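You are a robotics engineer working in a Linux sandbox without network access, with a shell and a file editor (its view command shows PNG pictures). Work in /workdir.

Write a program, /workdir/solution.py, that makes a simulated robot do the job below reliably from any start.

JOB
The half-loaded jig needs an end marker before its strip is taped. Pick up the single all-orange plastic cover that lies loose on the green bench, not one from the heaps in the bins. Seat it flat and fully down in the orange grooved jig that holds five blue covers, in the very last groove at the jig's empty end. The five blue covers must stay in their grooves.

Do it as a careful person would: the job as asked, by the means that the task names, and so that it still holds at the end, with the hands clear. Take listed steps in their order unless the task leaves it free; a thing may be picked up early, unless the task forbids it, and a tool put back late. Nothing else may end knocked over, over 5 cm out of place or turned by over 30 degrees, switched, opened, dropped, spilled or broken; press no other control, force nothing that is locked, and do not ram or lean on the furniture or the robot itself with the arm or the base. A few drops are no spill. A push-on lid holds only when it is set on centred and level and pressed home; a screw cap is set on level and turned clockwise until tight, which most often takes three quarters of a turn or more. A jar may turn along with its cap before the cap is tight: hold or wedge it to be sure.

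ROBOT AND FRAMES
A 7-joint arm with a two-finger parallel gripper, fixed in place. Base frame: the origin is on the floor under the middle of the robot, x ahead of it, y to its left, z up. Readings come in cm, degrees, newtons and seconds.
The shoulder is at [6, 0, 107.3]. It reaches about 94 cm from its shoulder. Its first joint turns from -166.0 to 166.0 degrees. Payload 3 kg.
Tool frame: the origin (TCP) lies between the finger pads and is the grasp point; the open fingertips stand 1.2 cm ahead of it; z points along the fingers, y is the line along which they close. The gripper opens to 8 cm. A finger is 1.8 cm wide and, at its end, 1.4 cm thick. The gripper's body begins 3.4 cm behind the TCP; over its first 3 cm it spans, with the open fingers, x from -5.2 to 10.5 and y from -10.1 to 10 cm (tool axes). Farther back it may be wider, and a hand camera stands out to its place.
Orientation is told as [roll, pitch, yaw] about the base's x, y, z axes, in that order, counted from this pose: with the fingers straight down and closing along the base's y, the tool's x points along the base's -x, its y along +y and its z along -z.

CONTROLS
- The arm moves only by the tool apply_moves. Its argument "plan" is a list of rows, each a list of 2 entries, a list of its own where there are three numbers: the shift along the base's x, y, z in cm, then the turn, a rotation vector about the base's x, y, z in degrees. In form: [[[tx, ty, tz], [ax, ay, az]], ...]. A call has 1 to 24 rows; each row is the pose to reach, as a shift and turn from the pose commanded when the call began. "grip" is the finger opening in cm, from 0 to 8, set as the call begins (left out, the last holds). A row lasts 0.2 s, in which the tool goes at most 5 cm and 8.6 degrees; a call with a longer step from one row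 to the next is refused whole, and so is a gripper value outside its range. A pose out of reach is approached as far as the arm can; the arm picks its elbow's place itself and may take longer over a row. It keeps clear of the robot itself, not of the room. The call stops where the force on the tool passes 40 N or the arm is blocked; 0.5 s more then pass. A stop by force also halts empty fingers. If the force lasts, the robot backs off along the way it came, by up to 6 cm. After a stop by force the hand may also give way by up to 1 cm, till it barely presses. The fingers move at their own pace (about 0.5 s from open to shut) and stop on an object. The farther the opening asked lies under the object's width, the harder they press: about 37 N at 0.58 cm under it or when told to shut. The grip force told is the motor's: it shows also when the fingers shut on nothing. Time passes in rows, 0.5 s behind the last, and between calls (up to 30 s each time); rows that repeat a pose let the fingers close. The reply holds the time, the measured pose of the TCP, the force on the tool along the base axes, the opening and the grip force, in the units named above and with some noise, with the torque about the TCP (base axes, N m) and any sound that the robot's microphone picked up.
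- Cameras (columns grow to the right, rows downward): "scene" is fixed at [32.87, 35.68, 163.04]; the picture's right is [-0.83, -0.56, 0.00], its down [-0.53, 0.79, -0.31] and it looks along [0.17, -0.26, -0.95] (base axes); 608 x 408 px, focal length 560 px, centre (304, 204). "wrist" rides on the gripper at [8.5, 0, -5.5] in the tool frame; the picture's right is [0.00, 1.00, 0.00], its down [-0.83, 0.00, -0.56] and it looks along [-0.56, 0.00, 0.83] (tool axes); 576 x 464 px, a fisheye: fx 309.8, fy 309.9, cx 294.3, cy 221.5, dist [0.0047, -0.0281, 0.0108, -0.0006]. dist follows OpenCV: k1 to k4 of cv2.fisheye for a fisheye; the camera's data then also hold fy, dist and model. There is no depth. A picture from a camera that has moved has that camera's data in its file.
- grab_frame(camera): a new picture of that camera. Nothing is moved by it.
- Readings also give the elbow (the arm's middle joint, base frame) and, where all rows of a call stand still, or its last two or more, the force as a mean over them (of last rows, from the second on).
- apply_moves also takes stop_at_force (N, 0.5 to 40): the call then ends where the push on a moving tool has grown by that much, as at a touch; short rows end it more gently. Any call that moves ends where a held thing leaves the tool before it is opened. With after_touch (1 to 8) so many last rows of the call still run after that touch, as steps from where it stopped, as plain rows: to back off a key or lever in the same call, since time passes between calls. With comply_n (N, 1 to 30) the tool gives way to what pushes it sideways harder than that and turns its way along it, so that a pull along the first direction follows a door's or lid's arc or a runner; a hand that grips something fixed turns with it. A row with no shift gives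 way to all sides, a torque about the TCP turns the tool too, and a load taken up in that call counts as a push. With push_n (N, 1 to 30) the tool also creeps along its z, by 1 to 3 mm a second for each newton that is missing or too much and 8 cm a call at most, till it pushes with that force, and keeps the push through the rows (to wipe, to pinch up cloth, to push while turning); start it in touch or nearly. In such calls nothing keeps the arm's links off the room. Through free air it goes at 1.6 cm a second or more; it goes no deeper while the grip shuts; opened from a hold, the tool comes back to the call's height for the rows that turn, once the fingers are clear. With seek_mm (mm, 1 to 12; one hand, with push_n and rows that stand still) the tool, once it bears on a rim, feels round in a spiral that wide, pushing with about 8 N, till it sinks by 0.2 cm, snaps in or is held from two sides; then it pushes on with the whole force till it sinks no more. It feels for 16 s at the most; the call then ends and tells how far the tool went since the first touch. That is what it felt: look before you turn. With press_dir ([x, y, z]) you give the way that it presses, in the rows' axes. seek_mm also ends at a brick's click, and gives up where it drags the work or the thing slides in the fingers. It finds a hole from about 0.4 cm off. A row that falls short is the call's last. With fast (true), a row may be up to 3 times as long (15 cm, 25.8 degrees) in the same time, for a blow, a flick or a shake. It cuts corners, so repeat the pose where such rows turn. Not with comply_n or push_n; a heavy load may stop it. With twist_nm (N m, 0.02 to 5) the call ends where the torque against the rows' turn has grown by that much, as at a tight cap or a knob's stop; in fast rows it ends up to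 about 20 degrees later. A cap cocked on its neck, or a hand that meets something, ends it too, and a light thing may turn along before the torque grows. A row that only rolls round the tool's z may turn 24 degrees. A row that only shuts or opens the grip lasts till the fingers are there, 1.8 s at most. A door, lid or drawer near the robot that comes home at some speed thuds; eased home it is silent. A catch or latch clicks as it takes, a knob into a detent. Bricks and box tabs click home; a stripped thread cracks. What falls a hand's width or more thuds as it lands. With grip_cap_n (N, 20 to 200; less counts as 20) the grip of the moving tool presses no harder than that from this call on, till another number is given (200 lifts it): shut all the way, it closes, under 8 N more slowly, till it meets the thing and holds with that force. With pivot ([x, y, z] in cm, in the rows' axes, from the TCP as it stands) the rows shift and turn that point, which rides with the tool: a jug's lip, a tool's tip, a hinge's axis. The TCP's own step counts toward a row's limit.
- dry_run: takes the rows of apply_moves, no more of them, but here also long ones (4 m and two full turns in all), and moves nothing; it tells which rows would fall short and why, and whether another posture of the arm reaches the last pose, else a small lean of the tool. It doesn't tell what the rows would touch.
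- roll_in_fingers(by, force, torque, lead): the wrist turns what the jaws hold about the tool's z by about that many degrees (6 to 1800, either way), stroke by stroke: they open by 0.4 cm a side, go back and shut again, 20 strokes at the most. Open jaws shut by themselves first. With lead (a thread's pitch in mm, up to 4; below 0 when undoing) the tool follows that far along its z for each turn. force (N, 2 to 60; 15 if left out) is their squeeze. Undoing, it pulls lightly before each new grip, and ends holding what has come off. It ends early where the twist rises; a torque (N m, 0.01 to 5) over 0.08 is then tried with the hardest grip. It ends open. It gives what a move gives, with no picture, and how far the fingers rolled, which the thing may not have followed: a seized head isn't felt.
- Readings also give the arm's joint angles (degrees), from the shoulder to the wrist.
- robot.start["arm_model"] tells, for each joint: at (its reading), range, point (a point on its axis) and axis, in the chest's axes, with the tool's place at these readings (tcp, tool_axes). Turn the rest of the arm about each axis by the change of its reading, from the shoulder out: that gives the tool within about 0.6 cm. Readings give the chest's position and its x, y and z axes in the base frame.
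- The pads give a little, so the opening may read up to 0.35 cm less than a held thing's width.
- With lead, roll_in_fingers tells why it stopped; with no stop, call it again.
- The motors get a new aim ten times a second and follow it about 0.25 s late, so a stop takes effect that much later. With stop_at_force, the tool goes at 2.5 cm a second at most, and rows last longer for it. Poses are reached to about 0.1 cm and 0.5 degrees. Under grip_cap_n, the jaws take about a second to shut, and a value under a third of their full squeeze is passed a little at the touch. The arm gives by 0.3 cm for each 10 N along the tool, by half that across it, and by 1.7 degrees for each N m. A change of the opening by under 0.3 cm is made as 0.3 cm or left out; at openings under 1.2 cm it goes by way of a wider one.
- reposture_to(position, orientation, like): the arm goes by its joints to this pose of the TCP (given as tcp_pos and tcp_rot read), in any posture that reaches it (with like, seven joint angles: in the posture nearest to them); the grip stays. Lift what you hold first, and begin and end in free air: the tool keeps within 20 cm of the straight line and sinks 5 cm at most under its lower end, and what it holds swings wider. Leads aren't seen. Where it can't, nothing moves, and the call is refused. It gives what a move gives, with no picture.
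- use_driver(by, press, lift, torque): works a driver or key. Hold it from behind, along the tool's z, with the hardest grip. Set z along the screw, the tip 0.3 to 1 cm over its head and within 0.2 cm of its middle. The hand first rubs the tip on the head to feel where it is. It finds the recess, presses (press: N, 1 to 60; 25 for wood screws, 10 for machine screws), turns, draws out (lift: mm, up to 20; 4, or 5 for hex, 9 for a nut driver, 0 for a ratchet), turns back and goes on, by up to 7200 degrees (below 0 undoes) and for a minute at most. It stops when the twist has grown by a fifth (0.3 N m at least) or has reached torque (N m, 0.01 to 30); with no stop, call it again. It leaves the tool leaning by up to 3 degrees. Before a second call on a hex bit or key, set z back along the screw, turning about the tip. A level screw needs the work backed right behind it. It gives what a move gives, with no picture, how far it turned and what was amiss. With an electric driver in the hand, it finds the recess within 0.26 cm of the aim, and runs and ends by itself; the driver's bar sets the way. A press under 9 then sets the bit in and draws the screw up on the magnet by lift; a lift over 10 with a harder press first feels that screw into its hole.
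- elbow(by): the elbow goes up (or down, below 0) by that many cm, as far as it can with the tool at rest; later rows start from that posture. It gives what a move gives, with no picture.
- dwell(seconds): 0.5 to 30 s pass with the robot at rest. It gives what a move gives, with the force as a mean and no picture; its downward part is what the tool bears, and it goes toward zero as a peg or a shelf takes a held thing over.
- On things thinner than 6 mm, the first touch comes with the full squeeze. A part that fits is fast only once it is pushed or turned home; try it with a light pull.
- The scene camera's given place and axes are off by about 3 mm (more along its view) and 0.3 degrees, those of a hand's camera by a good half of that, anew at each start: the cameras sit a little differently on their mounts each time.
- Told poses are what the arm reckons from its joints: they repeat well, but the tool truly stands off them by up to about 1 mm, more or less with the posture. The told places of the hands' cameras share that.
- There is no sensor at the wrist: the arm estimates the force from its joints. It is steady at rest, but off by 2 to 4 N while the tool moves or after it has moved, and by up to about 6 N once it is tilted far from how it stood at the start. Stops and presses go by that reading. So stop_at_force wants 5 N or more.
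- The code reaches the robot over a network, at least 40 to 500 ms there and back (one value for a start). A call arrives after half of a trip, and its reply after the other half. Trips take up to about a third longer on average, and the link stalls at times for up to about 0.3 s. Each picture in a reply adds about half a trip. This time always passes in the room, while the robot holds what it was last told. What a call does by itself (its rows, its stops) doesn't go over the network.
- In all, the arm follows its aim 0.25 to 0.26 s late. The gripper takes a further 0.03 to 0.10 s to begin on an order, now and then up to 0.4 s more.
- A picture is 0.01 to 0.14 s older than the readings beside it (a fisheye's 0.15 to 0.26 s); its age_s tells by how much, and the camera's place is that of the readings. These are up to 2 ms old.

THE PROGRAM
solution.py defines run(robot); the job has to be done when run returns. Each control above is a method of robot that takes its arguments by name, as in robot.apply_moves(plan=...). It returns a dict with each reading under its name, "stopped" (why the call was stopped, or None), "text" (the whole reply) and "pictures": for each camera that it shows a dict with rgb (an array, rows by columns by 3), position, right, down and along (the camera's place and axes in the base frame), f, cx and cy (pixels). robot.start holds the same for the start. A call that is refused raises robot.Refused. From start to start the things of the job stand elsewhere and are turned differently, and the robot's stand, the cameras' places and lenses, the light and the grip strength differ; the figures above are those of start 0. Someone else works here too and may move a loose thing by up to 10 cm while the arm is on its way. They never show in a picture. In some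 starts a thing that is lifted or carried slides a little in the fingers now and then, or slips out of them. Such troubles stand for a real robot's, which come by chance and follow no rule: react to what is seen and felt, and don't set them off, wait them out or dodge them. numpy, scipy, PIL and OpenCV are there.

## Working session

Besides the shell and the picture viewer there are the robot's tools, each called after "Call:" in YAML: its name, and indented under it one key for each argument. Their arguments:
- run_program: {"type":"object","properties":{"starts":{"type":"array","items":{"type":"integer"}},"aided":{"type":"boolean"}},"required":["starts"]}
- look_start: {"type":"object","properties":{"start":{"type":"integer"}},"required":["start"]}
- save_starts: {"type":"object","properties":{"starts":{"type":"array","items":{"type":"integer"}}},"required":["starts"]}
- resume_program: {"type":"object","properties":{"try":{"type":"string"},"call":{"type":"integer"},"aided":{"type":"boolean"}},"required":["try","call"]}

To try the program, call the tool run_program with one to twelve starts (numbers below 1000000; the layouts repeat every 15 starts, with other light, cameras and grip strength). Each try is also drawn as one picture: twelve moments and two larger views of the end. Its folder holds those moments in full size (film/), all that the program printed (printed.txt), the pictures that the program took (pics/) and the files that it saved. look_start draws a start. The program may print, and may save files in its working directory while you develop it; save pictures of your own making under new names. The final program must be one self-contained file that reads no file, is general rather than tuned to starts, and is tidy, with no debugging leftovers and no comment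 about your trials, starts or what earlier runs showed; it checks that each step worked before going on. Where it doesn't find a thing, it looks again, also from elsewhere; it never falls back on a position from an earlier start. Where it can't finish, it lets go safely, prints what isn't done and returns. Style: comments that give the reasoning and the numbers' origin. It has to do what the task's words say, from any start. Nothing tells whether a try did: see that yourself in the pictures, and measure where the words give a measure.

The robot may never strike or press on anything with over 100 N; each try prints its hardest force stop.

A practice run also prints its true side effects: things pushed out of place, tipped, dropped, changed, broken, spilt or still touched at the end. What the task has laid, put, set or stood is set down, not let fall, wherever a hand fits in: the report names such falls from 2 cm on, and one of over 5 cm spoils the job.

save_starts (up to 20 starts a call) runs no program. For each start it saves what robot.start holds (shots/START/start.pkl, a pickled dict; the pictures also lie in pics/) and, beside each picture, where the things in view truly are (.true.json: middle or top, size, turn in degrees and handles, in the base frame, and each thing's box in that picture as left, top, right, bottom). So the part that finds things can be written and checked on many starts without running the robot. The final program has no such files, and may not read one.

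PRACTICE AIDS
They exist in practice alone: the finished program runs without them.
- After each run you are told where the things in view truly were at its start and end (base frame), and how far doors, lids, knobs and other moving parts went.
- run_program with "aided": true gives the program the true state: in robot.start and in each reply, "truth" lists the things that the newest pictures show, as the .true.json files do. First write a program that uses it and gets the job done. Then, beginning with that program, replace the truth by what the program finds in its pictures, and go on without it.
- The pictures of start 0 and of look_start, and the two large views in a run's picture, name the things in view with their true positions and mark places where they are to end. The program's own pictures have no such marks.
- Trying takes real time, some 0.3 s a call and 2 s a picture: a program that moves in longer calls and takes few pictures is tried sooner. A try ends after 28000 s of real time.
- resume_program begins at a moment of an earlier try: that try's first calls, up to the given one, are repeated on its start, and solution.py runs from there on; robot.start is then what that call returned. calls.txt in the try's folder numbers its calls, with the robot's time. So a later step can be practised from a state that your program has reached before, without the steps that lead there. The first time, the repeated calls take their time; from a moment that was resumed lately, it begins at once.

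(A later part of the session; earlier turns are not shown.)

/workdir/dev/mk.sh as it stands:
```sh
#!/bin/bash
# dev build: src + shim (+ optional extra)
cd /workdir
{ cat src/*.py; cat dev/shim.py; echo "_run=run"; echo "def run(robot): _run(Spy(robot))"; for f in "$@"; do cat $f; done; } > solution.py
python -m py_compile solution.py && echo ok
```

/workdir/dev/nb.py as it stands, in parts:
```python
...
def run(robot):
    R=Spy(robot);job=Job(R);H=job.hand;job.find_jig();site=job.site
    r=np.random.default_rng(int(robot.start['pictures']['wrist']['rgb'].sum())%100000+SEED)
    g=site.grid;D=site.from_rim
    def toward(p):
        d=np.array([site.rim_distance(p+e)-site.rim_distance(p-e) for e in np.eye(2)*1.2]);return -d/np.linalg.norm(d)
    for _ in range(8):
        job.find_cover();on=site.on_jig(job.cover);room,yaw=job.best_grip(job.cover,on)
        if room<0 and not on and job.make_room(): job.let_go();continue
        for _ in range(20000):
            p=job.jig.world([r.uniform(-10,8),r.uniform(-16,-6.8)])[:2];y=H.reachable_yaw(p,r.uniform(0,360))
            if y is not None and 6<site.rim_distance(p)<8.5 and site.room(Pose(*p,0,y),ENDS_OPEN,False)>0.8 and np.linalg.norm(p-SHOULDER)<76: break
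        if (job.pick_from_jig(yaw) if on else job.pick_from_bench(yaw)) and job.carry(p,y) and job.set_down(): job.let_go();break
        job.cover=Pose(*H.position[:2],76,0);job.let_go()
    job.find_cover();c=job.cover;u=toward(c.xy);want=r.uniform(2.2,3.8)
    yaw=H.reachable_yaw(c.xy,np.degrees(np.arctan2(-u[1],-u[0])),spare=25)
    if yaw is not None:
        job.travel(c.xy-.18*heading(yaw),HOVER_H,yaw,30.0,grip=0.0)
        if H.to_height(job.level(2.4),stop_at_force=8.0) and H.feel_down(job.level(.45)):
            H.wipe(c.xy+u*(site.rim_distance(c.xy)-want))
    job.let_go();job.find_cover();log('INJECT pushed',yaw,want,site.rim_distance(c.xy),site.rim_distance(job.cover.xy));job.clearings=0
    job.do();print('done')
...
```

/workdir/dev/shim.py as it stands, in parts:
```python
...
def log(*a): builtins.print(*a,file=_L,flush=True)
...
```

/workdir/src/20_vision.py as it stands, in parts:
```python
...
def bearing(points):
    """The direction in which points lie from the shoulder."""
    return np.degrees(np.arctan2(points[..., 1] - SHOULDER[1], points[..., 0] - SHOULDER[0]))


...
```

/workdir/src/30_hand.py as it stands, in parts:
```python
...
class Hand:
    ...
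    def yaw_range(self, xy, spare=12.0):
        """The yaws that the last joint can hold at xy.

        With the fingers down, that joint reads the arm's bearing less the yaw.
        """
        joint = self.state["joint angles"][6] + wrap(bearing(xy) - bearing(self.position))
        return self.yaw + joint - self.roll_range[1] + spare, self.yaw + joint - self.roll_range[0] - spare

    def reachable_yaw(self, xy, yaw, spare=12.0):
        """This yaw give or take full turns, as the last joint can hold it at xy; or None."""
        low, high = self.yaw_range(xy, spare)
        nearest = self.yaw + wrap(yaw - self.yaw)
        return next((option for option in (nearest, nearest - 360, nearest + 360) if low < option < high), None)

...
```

```bash
cd /workdir; cat src/10_head.py src/30_hand.py
```

```text
"""Seat the loose orange cover in the last groove of the half-loaded jig.

The jig and the cover are found by colour and size in top views made from the camera
pictures. The cover is taken by its two ends, since a pinch across its boat-shaped
width rolls it over, and is carried low. Over the jig, cover and groove are measured in
one and the same wrist picture, so that the camera's mounting error cancels. Heights
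that matter are felt by a light touch. Whatever goes amiss, the cover is sought anew
and the next step is chosen from how it lies.

Units: cm, degrees, newtons. A yaw is a turn about the base's z.
"""
from dataclasses import dataclass, replace
from functools import cached_property

import cv2
import numpy as np
from scipy.ndimage import gaussian_filter1d
from scipy.optimize import least_squares
from scipy.spatial.transform import Rotation

# The parts and the workplace, as measured.
BENCH_Z = 76.0          # nominal; refined from the jig's apparent size and by touch
COVER_L, COVER_W, COVER_H = 6.2, 1.3, 0.5
COVER_RIM = 0.38        # flat on top and boat-shaped below: widest this far above its keel
JIG_L, JIG_W, JIG_H = 16.8, 7.2, 1.6
GROOVE_DEPTH, PITCH = 0.3, 1.48
GROOVES = (np.arange(10) - 4.5) * PITCH   # along the jig, from the blue end to the empty one
BLUE_COUNT = 5
BIN_H = 7.5

# The hand, from its data sheet.
TIP = 1.2               # the fingertips stand this far ahead of the TCP
FINGER_W, FINGER_T = 1.8, 1.4
SHOULDER = np.array([6.0, 0.0])
REACH = 79.0            # of the 94 cm, what is left at bench height with the fingers down

# Heights of the fingertips over the bench. The cover is carried at the least that will
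# do, since from a few cm a dropped one bounces off and turns over.
SKIM_H = 1.0            # over bare bench
OVER_JIG_H = 2.3        # 0.5 cm over the covers in a jig
OVER_BIN_H = 4.3        # the hand's body passes 0.7 cm over a bin's rim
HOVER_H = 11.0          # the fingers too are well over the bins
SURVEY_H = 25.0         # the wrist camera takes in jig, cover and bin together

# Openings of the fingers.
ENDS_OPEN = 7.6         # 0.7 cm to spare at each end of the cover
GROOVE_OPEN = 7.0       # the fingertips still stand on the jig's 7.2 cm top
HOLD = 5.4              # far enough under its length for the full squeeze; too wide to catch it as it slips
PINCH_OPEN = 4.0        # across it, with 1.3 cm to spare for a cover that is hard to see

# The leans at which the camera, and the body's other side, come down to the bench.
GRIP_LEAN, FREE_LEAN = -34.0, 60.0
DRAG_LEAN = 30.0        # lifts the camera over a bin's rim, and lengthens the reach

ATTEMPTS = 24


# ---------------------------------------------------------------- the arm

class Hand:
    """Moves in absolute poses, light touches, the grip and the cameras."""

    def __init__(self, robot):
        self.robot = robot
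        self.state = robot.start
        self.clamped = False   # shut on the cover, whether or not it is still there
        self.roll_range = robot.start["arm_model"]["range"][6]
        self.gains = {name: white_balance(picture) for name, picture in robot.start["pictures"].items()}
        # Rows count from the commanded pose, so that is kept here, with the yaw unwrapped.
        self.position = np.array(self.state["tcp_pos"], float)
        self.angles = np.array(self.state["tcp_rot"], float)

    @property
    def yaw(self):
        return self.angles[2]

    @property
    def measured(self):
        return np.array(self.state["tcp_pos"], float)

    @property
    def opening(self):
        return self.state["width"]

    @property
    def gripping(self):
        """The motor's force shows also when shut on nothing; the cover is 0.5 cm at its thinnest."""
        return self.state["gripper_force"] > 5 and self.opening > 0.2

    def look(self, camera="wrist"):
        picture = self.robot.grab_frame(camera=camera)["pictures"][camera]
        return View(picture, self.gains[camera])

    def yaw_range(self, xy, spare=12.0):
        """The yaws that the last joint can hold at xy.

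        With the fingers down, that joint reads the arm's bearing less the yaw.
        """
        joint = self.state["joint angles"][6] + wrap(bearing(xy) - bearing(self.position))
        return self.yaw + joint - self.roll_range[1] + spare, self.yaw + joint - self.roll_range[0] - spare

    def reachable_yaw(self, xy, yaw, spare=12.0):
        """This yaw give or take full turns, as the last joint can hold it at xy; or None."""
        low, high = self.yaw_range(xy, spare)
        nearest = self.yaw + wrap(yaw - self.yaw)
        return next((option for option in (nearest, nearest - 360, nearest + 360) if low < option < high), None)

    def move(self, position, yaw=None, pitch=0.0, step=4.0, **options):
        """Go there on a straight line, `step` cm to a row. False if it did not get there."""
        start = np.concatenate([self.position, self.angles])
        goal = np.concatenate([position, [0.0, pitch, self.yaw if yaw is None else yaw]])
        span = goal - start
        # The limits are 5 cm and 8.6 degrees to a row.
        count = int(np.ceil(max(np.linalg.norm(span[:3]) / step, np.linalg.norm(span[3:]) / 7.5, 1)))
        return self.follow(np.linspace(start, goal, count + 1)[1:], **options)

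    def follow(self, poses, **options):
        """Pass through poses (x, y, z, roll, pitch, yaw), one to a row. False if it did not get there."""
        way = poses[-1, :3] - self.position
        poses = np.vstack([poses, poses[-1]])   # a row at rest, so that a picture taken next is current
        for chunk in np.array_split(poses, np.ceil(len(poses) / 24)):   # 24 rows to a call
            back = Rotation.from_euler("xyz", self.angles, degrees=True).inv()
            plan = [[(pose[:3] - self.position).tolist(),
                     (Rotation.from_euler("xyz", pose[3:], degrees=True) * back).as_rotvec(degrees=True).tolist()]
                    for pose in chunk]
            self.state = self.robot.apply_moves(plan=plan, **options)
            # A pose out of reach ends a call without a stop being told.
            if (self.state["stopped"] or np.linalg.norm(self.measured - chunk[-1, :3]) > 0.8
                    or abs(wrap(self.state["tcp_rot"] - chunk[-1, 3:])).max() > 4.0):
                self.adopt_stop(way)
                return False
            self.position, self.angles = chunk[-1, :3], chunk[-1, 3:]
        return True

    def adopt_stop(self, way):
        """After a stop the commanded pose is the measured one, or its foot on the rows' line."""
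        if "row's line" in (self.state["stopped"] or "") and way.any():
            self.position = self.position + way * ((self.measured - self.position) @ way) / (way @ way)
        else:
            self.position = self.measured
        turn = np.array(self.state["tcp_rot"], float)
        self.angles = self.angles + wrap(turn - self.angles)

    def restore_posture(self, joints):
        """Keep the pose, in free air, and bring the arm back near these joint angles."""
        try:
            self.state = self.robot.reposture_to(position=self.position.tolist(),
                                                 orientation=wrap(self.angles).tolist(), like=joints)
        except self.robot.Refused:
            return   # nothing has moved
        self.adopt_stop(np.zeros(3))

    def to_height(self, z, **options):
        return self.move(np.append(self.position[:2], z), pitch=self.angles[1], **options)

    def feel_down(self, lowest):
        """Sink at 3 mm/s to a touch. Gives the TCP's height there, or None if there is none above `lowest`."""
        # 6 N lies just above the 2 to 4 N by which the force reading errs in motion.
        # The arm gives by 0.3 cm before it reads that much, so the aim lies deeper.
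        touched = not self.to_height(lowest - 0.4, step=0.06, stop_at_force=6.0)
        return self.measured[2] if touched and self.measured[2] > lowest else None

    def wipe(self, xy):
        """From a touch, bear down with about 3 N and slide there, then lift off."""
        # The arm gives 0.3 cm for 10 N. Faster than 0.7 cm/s the fingertips skid.
        self.to_height(self.position[2] - 0.1)
        self.move(np.append(xy, self.position[2]), pitch=self.angles[1], step=0.13)
        self.to_height(self.position[2] + 2.0, step=1.0)

    def grip(self, opening):
        """Set the fingers and give them the 0.5 s stroke and up to 0.5 s of delay."""
        self.clamped = opening < COVER_L
        for _ in range(2):   # a stop by force halts the fingers too
            self.state = self.robot.apply_moves(plan=[[[0, 0, 0], [0, 0, 0]]] * 4, grip=opening)
            if not self.state["stopped"]:
                break
            self.adopt_stop(np.zeros(3))

    def release(self):
        """Open just enough to free the cover, so that the fingers sweep nothing aside."""
        self.grip(min(self.opening + 1.6, ENDS_OPEN))
        self.clamped = False
```

```bash
cd /workdir; cat src/40_job.py
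```

```text
# ---------------------------------------------------------------- the job

class Unfinished(Exception):
    """The job cannot go on."""


class Job:
    def __init__(self, robot):
        self.hand = Hand(robot)
        self.bench = BENCH_Z
        self.site = None
        self.cover = None       # where it was last known to be
        self.belied = []        # places where a close look did not find it
        self.tumbled = False    # it has fallen or sat badly, so it may be upside down
        self.face_down = False
        self.blocked = False    # the hand met something on its way down to it
        self.felt = False       # a press has just told where it is
        self.clearings = 0      # tries in a row to get it out of a tight spot

    @property
    def jig(self):
        return self.site.jig

    # ------------------------------------------------------------ getting about

    def level(self, height):
        """The TCP's z when the fingertips are this high over the bench."""
        return self.bench + TIP + height

    def at(self, xy, height):
        return np.append(xy[:2], self.level(height))

    def rise(self, height):
        if self.hand.position[2] < self.level(height) - 0.1:
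            self.hand.to_height(self.level(height))

    def travel(self, xy, height, yaw, pitch=0.0, **options):
        """Take the empty hand there over the bins."""
        self.rise(HOVER_H)
        arrived = self.hand.move(self.at(xy, max(height, HOVER_H)), yaw, pitch, **options)
        return arrived and (height >= HOVER_H or self.hand.to_height(self.level(height)))

    def jig_yaw(self, xy):
        """The yaw along the jig, if possible with the camera toward its blue end."""
        options = (self.hand.reachable_yaw(xy, self.jig.yaw + turn) for turn in (0, 180))
        return next(yaw for yaw in options if yaw is not None)

    def holds(self):
        """Whether the cover is held by its ends. The opening reads up to 0.35 cm under its length."""
        return self.hand.gripping and abs(self.hand.opening - COVER_L) < 0.5

    # ------------------------------------------------------------ looking

    def survey(self, xy):
        """Look down on a place with both cameras, and bring the map of the bins up to date."""
        self.travel(xy, SURVEY_H, self.jig_yaw(xy), grip=8.0)
        wrist, scene = self.hand.look(), self.hand.look("scene")
        self.site.update(scene, wrist, self.hand.measured - [0, 0, TIP])
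        return wrist, scene

    def survey_jig(self):
        return self.survey(self.jig.world([3.0, 0])[:2])[0]

    def find_jig(self):
        """Find the jig, moving the arm about if it is in the way, and measure it from above."""
        hand = self.hand
        scene = hand.look("scene")
        centre = scene.position + scene.axes[2] * (self.bench - scene.position[2]) / scene.axes[2][2]
        for offset in (None, (0, 0), (-8, 18), (-8, -18), (-22, 0), (12, 0)):
            if offset is not None:
                self.travel(centre[:2] + offset, SURVEY_H, hand.yaw)
                scene = hand.look("scene")
            self.cover = self.cover or find_cover_on_bench(scene, centre, self.bench)
            jig = find_jig(scene, centre, self.bench) or find_jig(hand.look(), centre, self.bench)
            if jig is None:
                continue
            self.site = Site(jig)
            jig = find_jig(self.survey_jig(), jig.xy, self.bench, 20.0)
            log('   jig', jig)
            if jig is not None:
                self.site.jig, self.bench = jig, jig.z - JIG_H
                return
        raise Unfinished("the jig with the five blue covers was not found")

    def inspect_jig(self, index=-1):
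        """The cover if it is on or against the jig, as seen from low over that groove."""
        spot = groove(self.jig, index).xy
        if np.linalg.norm(self.hand.position[:2] - spot) < 1.0:
            self.hand.move(self.at(self.hand.position, OVER_BIN_H), step=1.0)
            self.hand.move(self.at(spot, OVER_BIN_H), self.jig_yaw(spot), grip=8.0)
        else:
            self.travel(spot, OVER_BIN_H, self.jig_yaw(spot), grip=8.0)
        view = self.hand.look()
        self.site.jig = refine_jig(view, self.jig, (0.6, 0.3, 0.2)) or self.jig
        cover = find_cover_by_jig(view, self.jig)
        log('   inspect', cover, cover and self.jig.local(cover.xy))
        return cover

    def search_jig(self):
        """The cover if it is on or against the jig.

        Where the light bleaches an end, one that lies flat seems short, as if it leant;
        so there is a second look, with the hand's shade elsewhere.
        """
        first = self.inspect_jig()
        if first and self.site.on_jig(first):
            return first
        second = self.inspect_jig(BLUE_COUNT)
        return second if second and self.site.on_jig(second) else first or second

    def search_bench(self, xy):
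        """The cover if it lies free on the bench, as seen from high over xy.

        A distant sighting counts only once the wrist camera has confirmed it from above.
        """
        for _ in range(2):
            wrist, scene = self.survey(xy)
            cover = find_cover_on_bench(wrist, xy, self.bench, self.jig)
            if cover and np.linalg.norm(cover.xy - xy) < 13:
                return cover
            cover = cover or find_cover_on_bench(scene, xy, self.bench, self.jig)
            if cover is None:
                break
            xy = cover.xy
        return None

    def sightings(self):
        """Seek the cover where it was last, then on the jig, then all round."""
        last = self.cover.xy if self.cover else self.jig.xy
        yield self.search_bench(last)
        yield self.search_jig()
        for turn in range(0, 360, 60):
            spot = last + 16 * heading(self.jig.yaw + turn)
            if 35 < np.linalg.norm(spot - SHOULDER) < REACH:
                yield self.search_bench(spot)

    def find_cover(self):
        """Take the first sighting, but one that a close look has belied only if there is no other."""
        cover = None
        for cover in filter(None, self.sightings()):
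            if all(np.linalg.norm(cover.xy - spot) > 2.0 for spot in self.belied):
                break
        if cover is None:
            raise Unfinished("the loose orange cover was not found")
        self.cover = cover

    def sight_cover(self, view):
        """Measure the cover on the bench in a close view. False if it is gone."""
        guess = Pose(*self.cover.xy, self.bench + COVER_RIM, self.cover.yaw)
        cover = refine_cover(view, guess)
        if cover is None:
            guess = find_cover_on_bench(view, guess.xy, self.bench, self.jig, 16.0)
            cover = guess and (refine_cover(view, guess) or guess)
        log('   cover', cover)
        if cover is None:
            self.belied.append(self.cover.xy)
        self.cover = cover or self.cover
        return cover is not None

    # ------------------------------------------------------------ making room

    def best_grip(self, cover, on_jig):
        """The room and the yaw for a grip by the cover's ends."""
        yaws = [self.hand.reachable_yaw(cover.xy, cover.yaw + turn) for turn in (90, 270)]
        grips = [(self.site.room(Pose(*cover.xy, 0, yaw), ENDS_OPEN, on_jig), yaw) for yaw in yaws if yaw is not None]
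        # With room to spare either way, the smaller turn to the jig's yaw wins.
        return max(grips, key=lambda grip: min(grip[0], 2.0) - abs(wrap(grip[1] - self.jig.yaw)) / 400)

    def plan_drag(self, lean):
        """Where the shut fingers can press on the cover, and the shift to a place with room; or None."""
        site, cover = self.site, self.cover
        on_jig = site.on_jig(cover)
        presses = []
        for along, across in lattice(-2.1, 2.1, -0.7, 0.7, 0.7):
            xy = cover.world([along, across])[:2]
            if on_jig and site.jig_distance(xy) > -0.5:
                continue   # a press on an overhang would tip it off
            for yaw in range(0, 360, 10):
                press = Pose(*xy, 0, self.hand.reachable_yaw(xy, yaw), lean)
                room = -1 if press.yaw is None else site.room(press, 0, on_jig)
                if room > 0:
                    presses.append((min(room, 1.2) - 0.2 * abs(along) - abs(across), room, press))
        presses = sorted(presses, key=lambda entry: -entry[0])[:40]

        def shifted(pose, shift):
            return replace(pose, x=pose.x + shift[0], y=pose.y + shift[1])

        outline = cover.world(COVER_OUTLINE[:, :2])[:, :2]
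        obstacle = site.blue_distance if on_jig else site.jig_distance
        gap = min(obstacle(outline).min(), 0.5)
        for shift in sorted(lattice(-14, 14, -14, 14, 1.0), key=np.linalg.norm):
            goal, way = shifted(cover, shift), np.linspace(0, shift, 9)[1:]
            # No gap may shrink on the way, unless it is ample.
            if (np.linalg.norm(shift) < (1 if on_jig else 3) or not site.is_open_place(goal, on_jig)
                    or self.best_grip(goal, on_jig)[0] < (0.3 if on_jig else 2.0)
                    or min(obstacle(outline + step).min() for step in way) < gap):
                continue
            for _, room, press in presses:
                if all(site.room(shifted(press, step), 0, on_jig) >= min(room, 0.6) for step in way):
                    return press, shift
        return None

    def drag_clear(self):
        """Draw the cover under the shut fingertips to where it can be gripped, if there is a way."""
        plan = self.plan_drag(0.0) or self.plan_drag(DRAG_LEAN)
        log('   DRAG', plan and (plan[0].slope, plan[1]), plan)
        if plan is None:
            return False
        (press, shift), hand = plan, self.hand
        # Leaning, the fingertips touch with their rear edge, which lies back and lower.
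        cos, sin = heading(press.slope)
        xy = press.xy - (FINGER_W / 2 * cos - TIP * sin) * heading(press.yaw) * (press.slope > 0)
        dip = FINGER_W / 2 * sin + TIP * (cos - 1)
        self.travel(xy, HOVER_H, press.yaw, press.slope, grip=0.0)
        # It may stand on its edge or lean, hence the early slowing. The descent ends short
        # of the bench, so a touch means that the cover is there.
        if (hand.to_height(self.cover.z + TIP + dip + 1.8, stop_at_force=8.0)
                and hand.feel_down(self.level(dip + 0.15))):
            hand.wipe(xy + shift)
            self.cover = replace(self.cover, x=self.cover.x + shift[0], y=self.cover.y + shift[1])
        return True

    def plan_pinch(self):
        """The hand's pose for a pinch across the cover, or None if there is no room."""
        site, cover = self.site, self.cover
        on_jig, leaning = site.on_jig(cover), site.may_lean(cover)
        # One that leans is taken toward the end that sticks up over the jig, where fingers always have room.
        xy = min(cover.world(0.4 * COVER_ENDS)[:, :2], key=site.jig_distance) if leaning else cover.xy
        best, best_score = None, -np.inf
        # Fingers that come askew turn it straight, but on the jig that could push a blue cover out.
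        for skew in (0,) if on_jig else (0, -15, 15, -30, 30):
            for turn in (0, 180):
                pinch = Pose(*xy, 0, self.hand.reachable_yaw(xy, cover.yaw + turn + skew))
                if pinch.yaw is None:
                    continue
                room = site.body_room(pinch) if leaning else site.room(pinch, PINCH_OPEN, on_jig)
                score = min(room, 1.0) - abs(skew) / 40
                if room > -0.5 and score > best_score:
                    best, best_score = pinch, score
        return best

    def lift_clear(self):
        """Pinch the cover across, to lay it aside, if there is room. It may roll."""
        hand, site, pinch = self.hand, self.site, self.plan_pinch()
        log('   LIFT', pinch and round(wrap(pinch.yaw - self.cover.yaw, 180)), pinch and self.site.body_room(pinch))
        if pinch is None:
            return False
        self.travel(pinch.xy, HOVER_H, pinch.yaw, grip=PINCH_OPEN)
        if not hand.to_height(self.level(JIG_H + 1.0), stop_at_force=8.0):
            return True
        if site.may_lean(self.cover) and min(site.finger_room(pinch, gap, True) for gap in (COVER_W, PINCH_OPEN)) < 0.6:
            hand.to_height(self.level(JIG_H + 0.45), step=0.06, stop_at_force=6.0)   # 0.2 cm over the blue covers
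        elif hand.feel_down(self.level(-0.5)):
            hand.to_height(hand.position[2] + 0.1)   # so that the fingers do not draw the jig along
        hand.grip(0.0)
        self.tumbled = True
        return True

    def make_room(self):
        """Get the cover out of a tight spot. False if there is no way."""
        # A drag keeps it face up, but needs it flat on the bench. What fails is not repeated at once.
        flat = abs(self.cover.slope) < 5 and not self.site.on_jig(self.cover)
        self.clearings += 1
        if self.clearings > 9:
            raise Unfinished("the orange cover lies where the hand cannot get at it")
        if flat == (self.clearings % 3 != 0):
            return self.drag_clear() or self.lift_clear()
        return self.lift_clear() or self.drag_clear()

    # ------------------------------------------------------------ picking up

    def come_down(self, yaw):
        """Straddle the cover on the bench with the fingertips just touching.

        It is looked at anew at each height, since it may be moved meanwhile. Gives the
        last view, or None if the cover is no longer there or something is in the way.
        """
        hand = self.hand
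        self.travel(self.cover.xy, HOVER_H, yaw, grip=ENDS_OPEN)
        for height in (OVER_BIN_H, 0.9, 0.0, None):
            planned, view = self.cover, hand.look()
            # Close by, one that stands on its edge does not fit the outline; the grip then tells.
            found = self.sight_cover(view) or height is None
            turn = wrap(self.cover.yaw + 90 - hand.yaw, 180)
            if not found or np.linalg.norm(self.cover.xy - planned.xy) > 1.2 or abs(turn) > 15:
                log('MOVED')
                return None
            if height is None:
                return view
            free = hand.move(np.append(self.cover.xy, hand.position[2]), hand.yaw + turn, step=1.0)
            if height:
                free = free and hand.to_height(self.level(height), stop_at_force=8.0)
            else:
                touch = hand.feel_down(self.level(-0.5))
                # The bench's height is known to 0.3 cm, and anything lying on it is thicker.
                free = free and touch is not None and touch < self.level(0.45)
                self.bench = touch - TIP if free else self.bench
            if not free:
                log('BLOCKED')
                self.blocked = True
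                return None

    def pick_from_bench(self, yaw):
        view = self.come_down(yaw)
        if view is None:
            return False
        self.face_down = self.tumbled and shows_keel(view, self.cover)
        if self.face_down:   # its rim is then only 0.12 cm up, so both fingertips are pressed to the bench
            self.hand.to_height(self.hand.position[2] - 0.2)
        return self.take()

    def pick_from_jig(self, yaw):
        hand = self.hand
        self.travel(self.cover.xy, HOVER_H, yaw, grip=GROOVE_OPEN)
        if not hand.to_height(self.level(JIG_H + 1.2), stop_at_force=8.0):
            self.blocked = True
            return False
        touch = hand.feel_down(self.level(JIG_H - 0.3))
        if touch and self.site.finger_room(Pose(*hand.position, hand.yaw), GROOVE_OPEN, True) < -0.3:
            hand.to_height(touch + 0.2)   # a finger that closed on a blue cover would roll it over
        return self.take()

    def take(self):
        """Shut the fingers. True if they have the cover by its ends."""
        # Upside down, it tips up if one finger meets it first and fast, so it is nudged to the middle.
        for opening in (COVER_L + 0.5, COVER_L + 0.1, HOLD) if self.face_down else (HOLD,):
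            self.hand.grip(opening)
        self.tumbled = self.tumbled or not self.holds()
        return self.holds()

    # ------------------------------------------------------------ setting down

    def carry(self, xy, yaw):
        """Take the held cover there, as low as the way allows. False if it slipped out."""
        hand = self.hand
        rows, heights = self.site.route(np.append(hand.position[:2], hand.yaw), np.append(xy, yaw), hand.yaw_range(xy))
        if not self.holds():   # pinched across, it may hang aslant, as far as to the bench
            hang = max(hand.position[2] - self.level(0), 1.2)
            heights = np.maximum(heights, np.minimum(heights, OVER_JIG_H) + hang)
        log('   ROUTE', heights.round(1).tolist())
        if not hand.to_height(self.level(heights[0]), step=1.0):
            return False
        upright = np.zeros((len(rows), 2))
        return hand.follow(np.column_stack([rows[:, :2], self.level(heights), upright, rows[:, 2]])) and hand.gripping

    def set_down(self):
        """Lower the held cover until it bears on something, and open. False if it had slipped out."""
        hand = self.hand
        self.cover = Pose(*hand.position[:2], self.bench, hand.yaw + 90)
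        if hand.gripping and hand.position[2] > self.level(SKIM_H + 0.1):
            hand.to_height(self.level(SKIM_H), stop_at_force=8.0)
        if hand.gripping and hand.feel_down(self.level(-0.5)):
            hand.to_height(hand.position[2] + 0.1)   # so that the fingers do not scrape as they open
        held = hand.gripping
        hand.release()
        return held

    def let_go(self):
        """Lift the hand clear. A held cover is first laid on the nearest open stretch of the bench."""
        hand = self.hand
        if hand.gripping:
            spot = self.site.open_place(hand.position[:2], hand.yaw)
            log('   ASIDE', spot, hand.opening)
            if spot is not None:
                self.carry(spot, hand.yaw)
            self.set_down()
        elif hand.clamped:   # it may hang on unfelt by an edge, so the fingers open while they are low
            hand.release()
        self.rise(HOVER_H)

    def turn_over(self):
        """Bring the held, upside-down cover onto its keel.

        It is laid down, gripped again with the hand leaning one way, and let go with the
        hand leaning the other way. It tips over once it has been rolled by about 82 degrees.
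        """
        hand = self.hand
        for place in self.site.turning_places(hand.position[:2]):
            spot, yaw = place[:2], hand.reachable_yaw(place[:2], place[2], spare=35.0)   # a lean uses some up
            if yaw is not None:
                break
        else:
            raise Unfinished("the cover is upside down, and there is no room to turn it over")
        log('   TURN', self.jig.local(spot), yaw - self.jig.yaw)
        self.face_down = False   # the next close look or press tells
        if not (self.carry(spot, yaw) and self.set_down()):
            return
        posture = hand.state["joint angles"]
        # The hand leans 2 cm up, since at full lean its body hangs 1 cm lower than the upright fingertips.
        hand.to_height(self.level(2.0), step=1.0)
        hand.move(self.at(spot - 0.1 * heading(yaw), 2.0), pitch=GRIP_LEAN)
        hand.feel_down(self.level(0))
        hand.grip(HOLD)
        if self.holds() and hand.to_height(self.level(2.0), step=0.5) and hand.move(hand.position, pitch=FREE_LEAN):
            hand.feel_down(self.level(0))
        hand.grip(ENDS_OPEN)
        hand.to_height(self.level(HOVER_H))
        hand.move(self.at(hand.position, SURVEY_H))
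        hand.restore_posture(posture)   # each deep lean winds the shoulder further toward its stop

    def place(self):
        """Lay the held cover in the last groove. True if it was let go there."""
        hand = self.hand
        # From two grooves short of it, the jig's end shows beyond the cover.
        stage = groove(self.jig, -3).xy
        if not self.carry(stage, self.jig_yaw(stage)):
            return False
        if hand.position[2] > self.level(OVER_JIG_H + 0.1):
            hand.to_height(self.level(OVER_JIG_H), stop_at_force=8.0)
        view = hand.look()
        jig = refine_jig(view, self.jig, (1.0, 0.6, 0.3, 0.2))
        log('   jig', jig)
        if jig is None:
            self.let_go()
            self.find_jig()
            return False
        self.site.jig = jig
        # The camera's error in height shows in the jig, and is the same for the cover.
        height = hand.measured[2] - self.level(0) + jig.z - JIG_H + COVER_RIM
        guess = Pose(*hand.measured[:2], height, hand.yaw + 90)
        held = fit_rim(view, coverness(view, jig), guess, (0.5, 0.5, 0.15, 1.0, 1.5))
        log('   held', held, held and guess.local(held.xy), held and held.yaw - guess.yaw)
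        held = held or guess
        goal = groove(jig)
        yaw = hand.yaw + wrap(goal.yaw - held.yaw, 180)
        xy = Pose(*goal.xy, 0, yaw).world(-Pose(*hand.position, hand.yaw).local(held.xy))
        # The body passes the bin by less than 1 cm here, so the hand feels its way.
        if not (self.holds() and hand.move(self.at(xy, OVER_JIG_H), yaw, step=0.5, stop_at_force=8.0)
                and self.holds() and hand.feel_down(self.level(JIG_H - 0.3)) and self.holds()):
            return False
        hand.grip(GROOVE_OPEN)
        return True

    # ------------------------------------------------------------ checking

    def in_last_groove(self, cover):
        goal = groove(self.jig)
        along, across = np.abs(goal.local(cover.xy))
        # Grooves are 1.48 cm apart, and leave a cover 0.35 cm of play each way.
        return self.site.on_jig(cover) and along < 0.7 and across < 0.4 and abs(wrap(cover.yaw - goal.yaw, 180)) < 6

    def looks_seated(self):
        """False if the cover is seen out of the last groove. In harsh light it may not show."""
        cover = self.inspect_jig()
        return cover is None or self.in_last_groove(cover)

    def press_groove(self, index, yaw):
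        """The TCP's z when the shut fingertips rest lightly on the middle of that groove; or None."""
        hand = self.hand
        hand.move(self.at(groove(self.jig, index).xy, OVER_BIN_H), yaw, grip=0.0)
        hand.to_height(self.level(OVER_JIG_H + 0.2), stop_at_force=8.0)
        touch = hand.feel_down(self.level(JIG_H - 0.3))
        hand.to_height(self.level(OVER_BIN_H), step=1.0)
        return touch

    def press_home(self):
        """Press the cover down, and compare with the ribs of a bare groove. True if it is fully down."""
        # Shut fingers can press at any yaw, so the body is turned away from the bin.
        spot = groove(self.jig).xy
        yaws = np.clip(self.hand.yaw + np.array([0, -20, 20]), *self.hand.yaw_range(spot))
        yaw = max(yaws, key=lambda yaw: self.site.room(Pose(*spot, 0, yaw), 0, True))
        ribs, top = self.press_groove(-3, yaw), self.press_groove(-1, yaw)
        # Fully down, the cover stands 0.2 cm proud; riding on an end 0.35, upside down 0.45.
        proud = top - ribs if top and ribs else 0.0
        log('   PRESS', ribs and ribs - self.level(0), proud)
        self.felt, self.face_down = 0.31 <= proud < 0.65, 0.4 < proud < 0.65
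        return 0.09 < proud < 0.31

    # ------------------------------------------------------------ the whole

    def attempt(self):
        """Do the step that the cover's place calls for. True once the cover is seated."""
        if not self.felt:
            self.find_cover()
            # One that slipped out at the last moment may be where it belongs.
            if self.in_last_groove(self.cover) and self.press_home() and self.looks_seated():
                return True
        on_jig = self.site.on_jig(self.cover)
        room, yaw = self.best_grip(self.cover, on_jig)
        log('ATTEMPT', self.cover, 'on_jig', on_jig, 'room', room, yaw, 'down', self.face_down, 'blocked', self.blocked)
        # The bin stands close by the grooves: there the map's doubt goes to the hand, which feels its way.
        cramped = self.blocked or room < (-1.0 if on_jig else 0.0) or abs(self.cover.slope) > 5
        self.blocked = self.felt = False
        if cramped and self.make_room():
            return False
        if not (self.pick_from_jig(yaw) if on_jig else self.pick_from_bench(yaw)):
            return False
        self.clearings = 0
        if self.face_down:
            self.turn_over()
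        elif self.place() and self.looks_seated() and self.press_home() and self.looks_seated():
            return True
        self.tumbled = True
        self.cover = groove(self.jig) if self.felt else Pose(*self.hand.position[:2], self.bench, 0)
        return False

    def do(self):
        self.find_jig()
        for _ in range(ATTEMPTS):
            if self.attempt():
                break
            self.let_go()
        else:
            raise Unfinished("the orange cover is not seated in the last groove")
        count = blue_covers_in_place(self.survey_jig(), self.jig)
        if count < BLUE_COUNT:
            raise Unfinished(f"only {count} blue covers are seen in their grooves")


def run(robot):
    job = Job(robot)
    try:
        job.do()
        print("Done: the orange cover is seated in the last groove, the five blue ones are in theirs.")
    except (Unfinished, robot.Refused) as why:
        print("Not done:", why)
        try:
            job.let_go()
        except robot.Refused as refusal:
            print("The hand could not be cleared:", refusal)
```

```bash
cd /workdir; cat src/25_room.py; cat dev/shim.py
```

```text
# ---------------------------------------------------------------- room for the hand

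# The hand from below as a cross of discs, (along, across) its yaw: the body lies across
# (10.1 cm each way), the camera (10.5) and the box opposite (5.2) along.
BODY_RADIUS = 2.2
BODY = np.vstack([lattice(0, 0, -8.0, 8.0, 2.0), lattice(-8.6, 3.3, 0, 0, 2.0)])
# What stays below a bin's rim at DRAG_LEAN: the body and the wrist, set back.
LEANING_BODY = np.vstack([lattice(2.0, 3.6, -8.0, 8.0, 1.6), lattice(4.0, 8.0, -2.0, 2.0, 2.0)])
FINGER_RADIUS = np.hypot(FINGER_W, FINGER_T) / 2
LOAD = lattice(0, 0, -3.8, 3.8, 1.3)   # the fingertips and the cover between them
# What comes within 2 cm of the bench as the hand leans one way (camera) and the other (body).
LEAN_SWEEP = np.vstack([lattice(-13.5, -9, -3, 3, 1.5), lattice(2, 8, -11, 11, 1.5)])


def placed(shape, poses):
    """Base-frame points of a shape (along, across) at each of an array of poses (x, y, yaw)."""
    along, across = (np.moveaxis(heading(poses[..., 2:] + turn), 0, -1) for turn in (0, 90))
    return poses[..., None, :2] + shape[:, :1] * along + shape[:, 1:] * across


class Site:
    """What stands in the hand's way: the bins for its body, the jig for its fingers."""

    def __init__(self, jig):
        self.jig = jig
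        self.centre = jig.xy
        self.rims = self.bare = False

    def update(self, scene, wrist, fingertips):
        """Take in two pictures of one moment, the wrist's from well above the bins.

        Blue is mapped at the height of a bin's rim. What is really lower falls elsewhere
        in each picture, and so is wiped out by the other one.
        """
        bench = self.jig.z - JIG_H
        far, near = (TopView(view, self.centre, bench + BIN_H, 45.0, 0.3) for view in (scene, wrist))
        rows, columns = np.indices(wrist.r.shape)
        # The wrist camera sees freely above the fingers and within 55 degrees of its axis.
        field = ((rows < wrist.project(fingertips)[1] - 10)
                 & (np.hypot(columns - wrist.cam["cx"], rows - wrist.cam["cy"]) < 0.95 * wrist.cam["f"]))
        seen = far.mask(scene.bin_blue) | near.mask(wrist.bin_blue & wrist.lit_blue)
        empty = far.mask(scene.green) | near.mask(field) & ~near.grown(near.mask(wrist.blue), 0.3)
        empty |= box_distance(self.jig, JIG_L + 5, JIG_W + 5, near.xy) < 0   # its blue covers
        self.rims = (self.rims | seen) & ~empty
        solid = np.any(near.blobs(near.closed(self.rims, 0.6), 6.0, np.inf) + [np.zeros_like(seen)], axis=0)
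        self.grid = near
        self.from_rim = near.distances(solid)
        floor = TopView(wrist, self.centre, bench, 45.0, 0.3)
        self.bare |= floor.mask(wrist.green) | TopView(scene, self.centre, bench, 45.0, 0.3).mask(scene.green)
        self.bench_top = floor.closed(self.bare, 5.0)   # bridges the jigs and the lamps' glare

    def rim_distance(self, points):
        return self.grid.at(self.from_rim, points)

    def blue_distance(self, points):
        middle = Pose(*self.jig.world([GROOVES[BLUE_COUNT // 2], 0]), self.jig.yaw)
        return box_distance(middle, BLUE_COUNT * PITCH, COVER_L, points)

    def jig_distance(self, points):
        return box_distance(self.jig, JIG_L, JIG_W, points)

    def on_jig(self, cover):
        return cover.z > self.jig.z - GROOVE_DEPTH

    def may_lean(self, cover):
        """Whether an end of it may rest on the jig's edge; from above that is hard to tell."""
        return not self.on_jig(cover) and self.jig_distance(cover.world(COVER_ENDS)).min() < 0.3

    def finger_room(self, hand, opening, on_jig):
        """Gap between the fingers and the jig, or the blue covers if they work on its top."""
        offset = (opening + FINGER_T) / 2
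        fingers = hand.world([[0, -offset], [0, offset]])
        return (self.blue_distance(fingers) if on_jig else self.jig_distance(fingers)).min() - FINGER_RADIUS

    def body_room(self, hand):
        """Gap between the lowered hand's body and the bins, its reach counted as a wall."""
        # A lean (slope) takes the wrist, 21 cm above the TCP, away from the camera's side.
        reach = REACH - 21 * np.sin(np.radians(hand.slope)) * heading(hand.yaw) @ heading(bearing(hand.xy))
        body = replace(hand, slope=0.0).world(LEANING_BODY if hand.slope else BODY)
        return min(self.rim_distance(body).min() - BODY_RADIUS, reach - np.linalg.norm(hand.xy - SHOULDER))

    def room(self, hand, opening, on_jig):
        return min(self.body_room(hand), self.finger_room(hand, opening, on_jig))

    def is_open_place(self, cover, on_jig):
        """Whether the cover could lie there well clear of other things."""
        if on_jig:
            along, across = self.jig.local(cover.xy)
            outline = cover.world(COVER_OUTLINE[:, :2])
            return along < GROOVES[-1] and abs(across) < 1.6 and self.blue_distance(outline).min() > 0.5
        return self.grid.at(self.bare, cover.world(lattice(-5.5, 5.5, -2.0, 2.0, 1.0))).mean() > 0.95

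    def open_place(self, near, yaw):
        """The nearest spot on the bench with room for a grip along or across this yaw; or None."""
        for shift in sorted(lattice(-30, 30, -30, 30, 2.0), key=np.linalg.norm):
            poses = [Pose(*(near + shift), 0, yaw + turn) for turn in (0, 90)]
            if all(self.is_open_place(pose, False) and self.room(pose, ENDS_OPEN, False) > 2.0 for pose in poses):
                return near + shift
        return None

    def turning_places(self, near):
        """Poses (x, y, yaw) in which the hand has room to lean both ways, the best first."""
        grid = self.grid
        spots = near + lattice(-40, 40, -40, 40, 1.0)
        # The cover needs bench all round it. The arm follows a deep lean best at middle reach, and sideways.
        spots = spots[(grid.at(grid.distances(~self.bench_top), spots) > 8)
                      & (abs(np.linalg.norm(spots - SHOULDER, axis=1) - 58) < 15)]
        poses = np.vstack([np.column_stack([spots, bearing(spots) + side * turn])
                           for side in (-1, 1) for turn in (75, 90, 105, 120)])
        sweep = placed(LEAN_SWEEP, poses)
        # The wrist, 6 cm in radius, is below a bin's rim up to 20 cm from the TCP.
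        clear = ((np.minimum(self.jig_distance(sweep), self.rim_distance(sweep) - 1).min(-1) > 0.5)
                 & (self.rim_distance(placed(lattice(-10, 20, 0, 0, 2.0), poses)).min(-1) > 8)
                 & grid.at(grid.closed(self.bare, 1.0), placed(lattice(-4, 4, -5, 5, 1.0), poses)).all(-1))
        # What else is not bare may be glare or lie flat, but is best left alone.
        cost = np.linalg.norm(poses[:, :2] - near, axis=1) + 2 * grid.at(self.bench_top & ~self.bare, sweep).sum(-1)
        return poses[clear][cost[clear].argsort()]

    def route(self, start, goal, yaw_range):
        """Rows (x, y, yaw) and their heights for the carry on which a slip would do least harm."""
        grid = self.grid
        # The cover itself no longer lies where the hand stands.
        from_things = grid.distances(~self.bare & (np.linalg.norm(grid.xy - start[:2], axis=-1) > 4))
        off_bench = grid.grown(~self.bench_top, COVER_L / 2)

        def body_gap(poses):
            return self.rim_distance(placed(BODY, poses)).min(-1) - BODY_RADIUS

        def heights(poses):
            load = placed(LOAD, poses)
            free = np.minimum(grid.at(from_things, load), self.jig_distance(load)).min(-1) > FINGER_RADIUS + 0.6
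            # The body keeps 1 cm from the bins, or as much as it has had at the start.
            by_bin = body_gap(poses) < min(1.0, body_gap(start) - 0.1)
            return np.where(by_bin, OVER_BIN_H, np.where(free, SKIM_H, OVER_JIG_H))

        # There is one corner on the way. The hand may turn before it, after it and at the goal.
        ways = np.array([[start, [*corner, yaw], [*goal[:2], arrival], goal]
                         for corner in (start + goal)[:2] / 2 + lattice(-14, 14, -14, 14, 2.0)
                         for yaw in (start[2], *np.clip(goal[2] + np.arange(-60, 61, 30), *yaw_range))
                         for arrival in (yaw, goal[2])])
        legs = np.diff(ways, axis=1)
        counts = np.maximum(np.linalg.norm(legs[..., :2], axis=-1) / 1.5, abs(legs[..., 2]) / 7.5)
        poses = ways[:, :-1, None] + np.linspace(0, 1, 14)[:, None] * legs[:, :, None]
        load = placed(LOAD, poses)
        # At a rim's height the fingers reach 2.5 cm beyond their tips, so that is barred.
        harm = (heights(poses) ** 2 + 6 * np.clip(2.2 - body_gap(poses), 0, 1.2)
                + 200 * np.maximum(2.5 - self.rim_distance(load).min(-1), 0)
                + 30 * np.maximum(0.7 - self.blue_distance(load[..., 1:-1, :]).min(-1), 0)
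                + 30 * grid.at(off_bench, poses))
        best = (counts * (1 + harm.mean(-1))).sum(1).argmin()
        rows = np.vstack([[start]] + [np.linspace(first, first + leg, int(np.ceil(count)) + 1)[1:]
                                      for first, leg, count in zip(ways[best], legs[best], counts[best])])
        # The hand is up a row early and a row too long, and climbs or sinks 1 cm to a row.
        apart = abs(np.arange(len(rows))[:, None] - np.arange(len(rows)))
        return rows, (heights(rows) - np.maximum(apart - 1, 0)).max(1)

# ---- dev shim
import builtins, pickle
_L=open('log.txt','w')
def log(*a): builtins.print(*a,file=_L,flush=True)
class Spy:
    def __init__(s,r): s.r=r;s.start=r.start;s.Refused=r.Refused;s.n=0;s.truth={};s.note(r.start)
    def note(s,r):
        for t in r.get('truth',[]) or []:
            if t['name']!='plastic cover': s.truth[t['name'].split()[0]+(t['name'][-1] if 'jig number' in t['name'] else '')]=t
        s.fresh=any(t['name'].startswith('filmless') for t in r.get('truth',[]) or [])
    def tr(s):
        c=s.truth.get('filmless');g=s.truth.get('tenth')
        if not c or not g: return ''
        G=Pose(*g['top'],g['yaw']);l=G.local(c['centre'])
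        return 'T%s %s y%d t%d z%s rel(%.1f,%.1f)'%('' if s.fresh else '(old)',c['centre'],c['yaw'],c['tilt'],c['foot_top_z'],*l)
    def __getattr__(s,n):
        f=getattr(s.r,n)
        def call(**k):
            r=f(**k);s.n+=1
            if n=='grab_frame':
                s.note(r);pickle.dump(r,open('f%03d.pkl'%s.n,'wb'));log('  [%d] look'%s.n,k['camera'],s.tr())
            elif 'tcp_pos' in r:
                log('  [%d] t=%.0f'%(s.n,r['clock']),r['tcp_pos'],r['tcp_rot'],'F',r['contact_force'],'w',r['width'],r['gripper_force'],'J',[round(a) for a in r['joint angles']],{a:b for a,b in k.items() if a!='plan'},(r['stopped'] or '')[:60],[l for l in r['text'].split('\n') if 'sound' in l or 'heard' in l])
            return r
        return call
```

```bash
cd /workdir; python - <<'E'
s=open('dev/nb.py').read()
s=s.replace("""    yaw=H.reachable_yaw(c.xy,np.degrees(np.arctan2(-u[1],-u[0])),spare=25)
""","""    y0=np.degrees(np.arctan2(-u[1],-u[0]));log('Y0',y0,bearing(c.xy),H.yaw_range(c.xy),H.roll_range)
    yaw=next((y for y in (H.reachable_yaw(c.xy,y0+d,spare=14) for d in (0,-10,10,-20,20,-30,30)) if y is not None),None)
""")
open('dev/nb.py','w').write(s)
E
bash dev/mk.sh dev/nb.py; grep -h "" runs/049*/*/log.txt 2>/dev/null | grep INJECT; ls runs | tail -5
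```

```text
ok
048_start59
049_start45
049_start48
049_start53
049_start57
```

Call:
run_program:
  starts: [60,61,62,63]
  aided: true

```text
start 60: the program ran to its end; ended at 163 s after 92 calls; force stops 1, the hardest at 40 N; side effects: none; picture: runs/050_start60/film.png
truly, at the start (base frame, cm): filmless cover middle [64.4, 15.5, 76.2], turned 19.0 degrees; tenth groove of jig 2 top [47.5, 34.7, 77.3], turned 11.0 degrees; plastic cover middle [50.0, 21.6, 77.6], turned 11.0 degrees; plastic cover middle [49.8, 23.1, 77.6], turned 11.0 degrees; plastic cover middle [49.5, 24.5, 77.6], turned 11.0 degrees; plastic cover middle [49.0, 26.0, 77.6], turned 11.0 degrees; plastic cover middle [49.0, 27.5, 77.6], turned 11.0 degrees; grooved jig number 2 middle [48.7, 28.2, 76.8], turned 11.0 degrees
truly, at the end (base frame, cm): filmless cover middle [47.5, 34.8, 77.6], turned 10.0 degrees; tenth groove of jig 2 top [47.5, 34.7, 77.3], turned 11.0 degrees; plastic cover middle [49.0, 27.5, 77.6], turned 11.0 degrees; plastic cover middle [64.0, 38.4, 84.2], turned -37.0 degrees; plastic cover middle [61.7, 38.2, 82.2], turned 142.0 degrees; plastic cover middle [49.0, 26.0, 77.6], turned 11.0 degrees; plastic cover middle [62.1, 39.0, 82.6], turned 92.0 degrees; plastic cover middle [49.5, 24.5, 77.6], turned 11.0 degrees; plastic cover middle [58.3, 43.0, 81.9], turned 139.0 degrees; grooved jig number 2 middle [48.7, 28.2, 76.8], turned 11.0 degrees; plastic cover middle [63.8, 40.0, 83.7], turned -140.0 degrees; plastic cover middle [63.8, 39.3, 83.2], turned -111.0 degrees; plastic cover middle [49.8, 23.1, 77.6], turned 11.0 degrees; plastic cover middle [50.0, 21.6, 77.6], turned 11.0 degrees; plastic cover middle [64.5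, 37.2, 81.9], turned -141.0 degrees; plastic cover middle [63.3, 41.1, 82.4], turned 103.0 degrees
done

start 61: the program ran to its end; ended at 250 s after 126 calls; force stops 0; side effects: none; picture: runs/050_start61/film.png
truly, at the start (base frame, cm): filmless cover middle [41.1, 65.8, 76.2], turned 140.0 degrees; tenth groove of jig 2 top [19.1, 68.1, 77.3], turned 55.0 degrees; plastic cover middle [30.1, 60.7, 77.6], turned 55.0 degrees; plastic cover middle [28.9, 61.5, 77.6], turned 55.0 degrees; plastic cover middle [27.7, 62.3, 77.6], turned 55.0 degrees; plastic cover middle [26.3, 63.0, 77.6], turned 55.0 degrees; plastic cover middle [25.3, 64.1, 77.6], turned 55.0 degrees; grooved jig number 2 middle [24.6, 64.3, 76.8], turned 55.0 degrees; plastic cover middle [26.7, 80.6, 82.2], turned -173.0 degrees; plastic cover middle [26.3, 81.5, 82.6], turned 137.0 degrees; plastic cover middle [28.1, 82.4, 84.2], turned 8.0 degrees; plastic cover middle [20.8, 81.6, 81.9], turned -176.0 degrees; plastic cover middle [27.4, 82.9, 83.2], turned -66.0 degrees; plastic cover middle [26.8, 83.4, 83.7], turned -95.0 degrees; plastic cover middle [29.3, 81.9, 81.9], turned -96.0 degrees; plastic cover middle [18.9, 84.0, 82.4], turned 31.0 degrees
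truly, at the end (base frame, cm): filmless cover middle [19.1, 68.1, 77.6], turned 56.0 degrees; tenth groove of jig 2 top [19.1, 68.1, 77.3], turned 55.0 degrees; plastic cover middle [25.3, 64.1, 77.6], turned 55.0 degrees; plastic cover middle [28.1, 82.4, 84.2], turned 8.0 degrees; plastic cover middle [26.7, 80.6, 82.2], turned -173.0 degrees; plastic cover middle [26.3, 63.0, 77.6], turned 55.0 degrees; plastic cover middle [26.3, 81.5, 82.6], turned 137.0 degrees; plastic cover middle [27.7, 62.3, 77.6], turned 55.0 degrees; plastic cover middle [20.8, 81.6, 81.9], turned -176.0 degrees; grooved jig number 2 middle [24.6, 64.4, 76.8], turned 55.0 degrees; plastic cover middle [26.8, 83.4, 83.7], turned -95.0 degrees; plastic cover middle [27.4, 82.9, 83.2], turned -66.0 degrees; plastic cover middle [28.9, 61.5, 77.6], turned 55.0 degrees; plastic cover middle [30.1, 60.7, 77.6], turned 55.0 degrees; plastic cover middle [29.3, 81.9, 81.9], turned -96.0 degrees; plastic cover middle [25.7, 83.8, 82.4], turned 148.0 degrees
done

start 62: the program ran to its end; ended at 193 s after 104 calls; force stops 0; side effects: none; picture: runs/050_start62/film.png
truly, at the start (base frame, cm): filmless cover middle [39.7, 57.2, 76.2], turned -79.0 degrees; tenth groove of jig 2 top [14.1, 58.1, 77.3], turned 55.0 degrees; plastic cover middle [25.1, 50.7, 77.6], turned 55.0 degrees; plastic cover middle [23.9, 51.5, 77.6], turned 55.0 degrees; plastic cover middle [22.7, 52.3, 77.6], turned 55.0 degrees; plastic cover middle [21.3, 53.0, 77.6], turned 55.0 degrees; plastic cover middle [20.3, 54.1, 77.6], turned 55.0 degrees; grooved jig number 2 middle [19.6, 54.3, 76.8], turned 55.0 degrees; plastic cover middle [68.6, 46.3, 76.2], turned -14.0 degrees
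truly, at the end (base frame, cm): filmless cover middle [14.1, 58.2, 77.6], turned -124.0 degrees; tenth groove of jig 2 top [14.1, 58.1, 77.3], turned 55.0 degrees; plastic cover middle [20.3, 54.1, 77.6], turned 55.0 degrees; plastic cover middle [23.1, 72.4, 84.2], turned 8.0 degrees; plastic cover middle [21.3, 53.0, 77.6], turned 55.0 degrees; plastic cover middle [21.7, 70.6, 82.2], turned -173.0 degrees; plastic cover middle [21.3, 71.5, 82.6], turned 137.0 degrees; plastic cover middle [22.7, 52.3, 77.6], turned 55.0 degrees; grooved jig number 2 middle [19.6, 54.4, 76.8], turned 55.0 degrees; plastic cover middle [15.8, 71.6, 81.9], turned -176.0 degrees; plastic cover middle [21.8, 73.4, 83.7], turned -95.0 degrees; plastic cover middle [23.9, 51.5, 77.6], turned 55.0 degrees; plastic cover middle [22.4, 72.9, 83.2], turned -66.0 degrees; plastic cover middle [25.1, 50.7, 77.6], turned 55.0 degrees; plastic cover middle [24.3, 71.9, 81.9], turned -96.0 degrees; plastic cover middle [13.9, 74.0, 82.4], turned 31.0 degrees
done

start 63: the program crashed; ended at 227 s after 247 calls; force stops 0; side effects: none; picture: runs/050_start63/film.png
truly, at the start (base frame, cm): filmless cover middle [28.3, 61.0, 76.2], turned -160.0 degrees; tenth groove of jig 2 top [9.1, 63.1, 77.3], turned 55.0 degrees; batch ticket pad middle [-22.0, 61.0, 76.4], turned -3.0 degrees
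truly, at the end (base frame, cm): filmless cover middle [28.3, 61.0, 76.2], turned -160.0 degrees; tenth groove of jig 2 top [9.1, 63.1, 77.3], turned 55.0 degrees; plastic cover middle [15.3, 59.1, 77.6], turned 55.0 degrees; grooved jig number 2 middle [14.6, 59.3, 76.8], turned 55.0 degrees; plastic cover middle [16.3, 58.0, 77.6], turned 55.0 degrees; plastic cover middle [17.7, 57.3, 77.6], turned 55.0 degrees; plastic cover middle [18.9, 56.5, 77.6], turned 55.0 degrees; plastic cover middle [20.1, 55.7, 77.6], turned 55.0 degrees; plastic cover middle [10.8, 76.6, 81.9], turned -176.0 degrees; plastic cover middle [16.7, 75.6, 82.2], turned -173.0 degrees; plastic cover middle [16.3, 76.5, 82.6], turned 137.0 degrees; plastic cover middle [8.9, 79.0, 82.4], turned 31.0 degrees; plastic cover middle [18.1, 77.4, 84.2], turned 8.0 degrees; plastic cover middle [17.4, 77.9, 83.2], turned -66.0 degrees; plastic cover middle [16.8, 78.4, 83.7], turned -95.0 degrees; plastic cover middle [8.4, 80.3, 81.9], turned 124.0 degrees
Traceback (most recent call last):
  File "solution.py", line 1356, in run
    job.do();print('done')
    ~~~~~~^^
  File "solution.py", line 1284, in do
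    if self.attempt():
       ~~~~~~~~~~~~^^
  File "solution.py", line 1268, in attempt
    if cramped and self.make_room():
                   ~~~~~~~~~~~~~~^^
  File "solution.py", line 1049, in make_room
    raise Unfinished("the orange cover lies where the hand cannot get at it")
<run_path>.Unfinished: the orange cover lies where the hand cannot get at it
```

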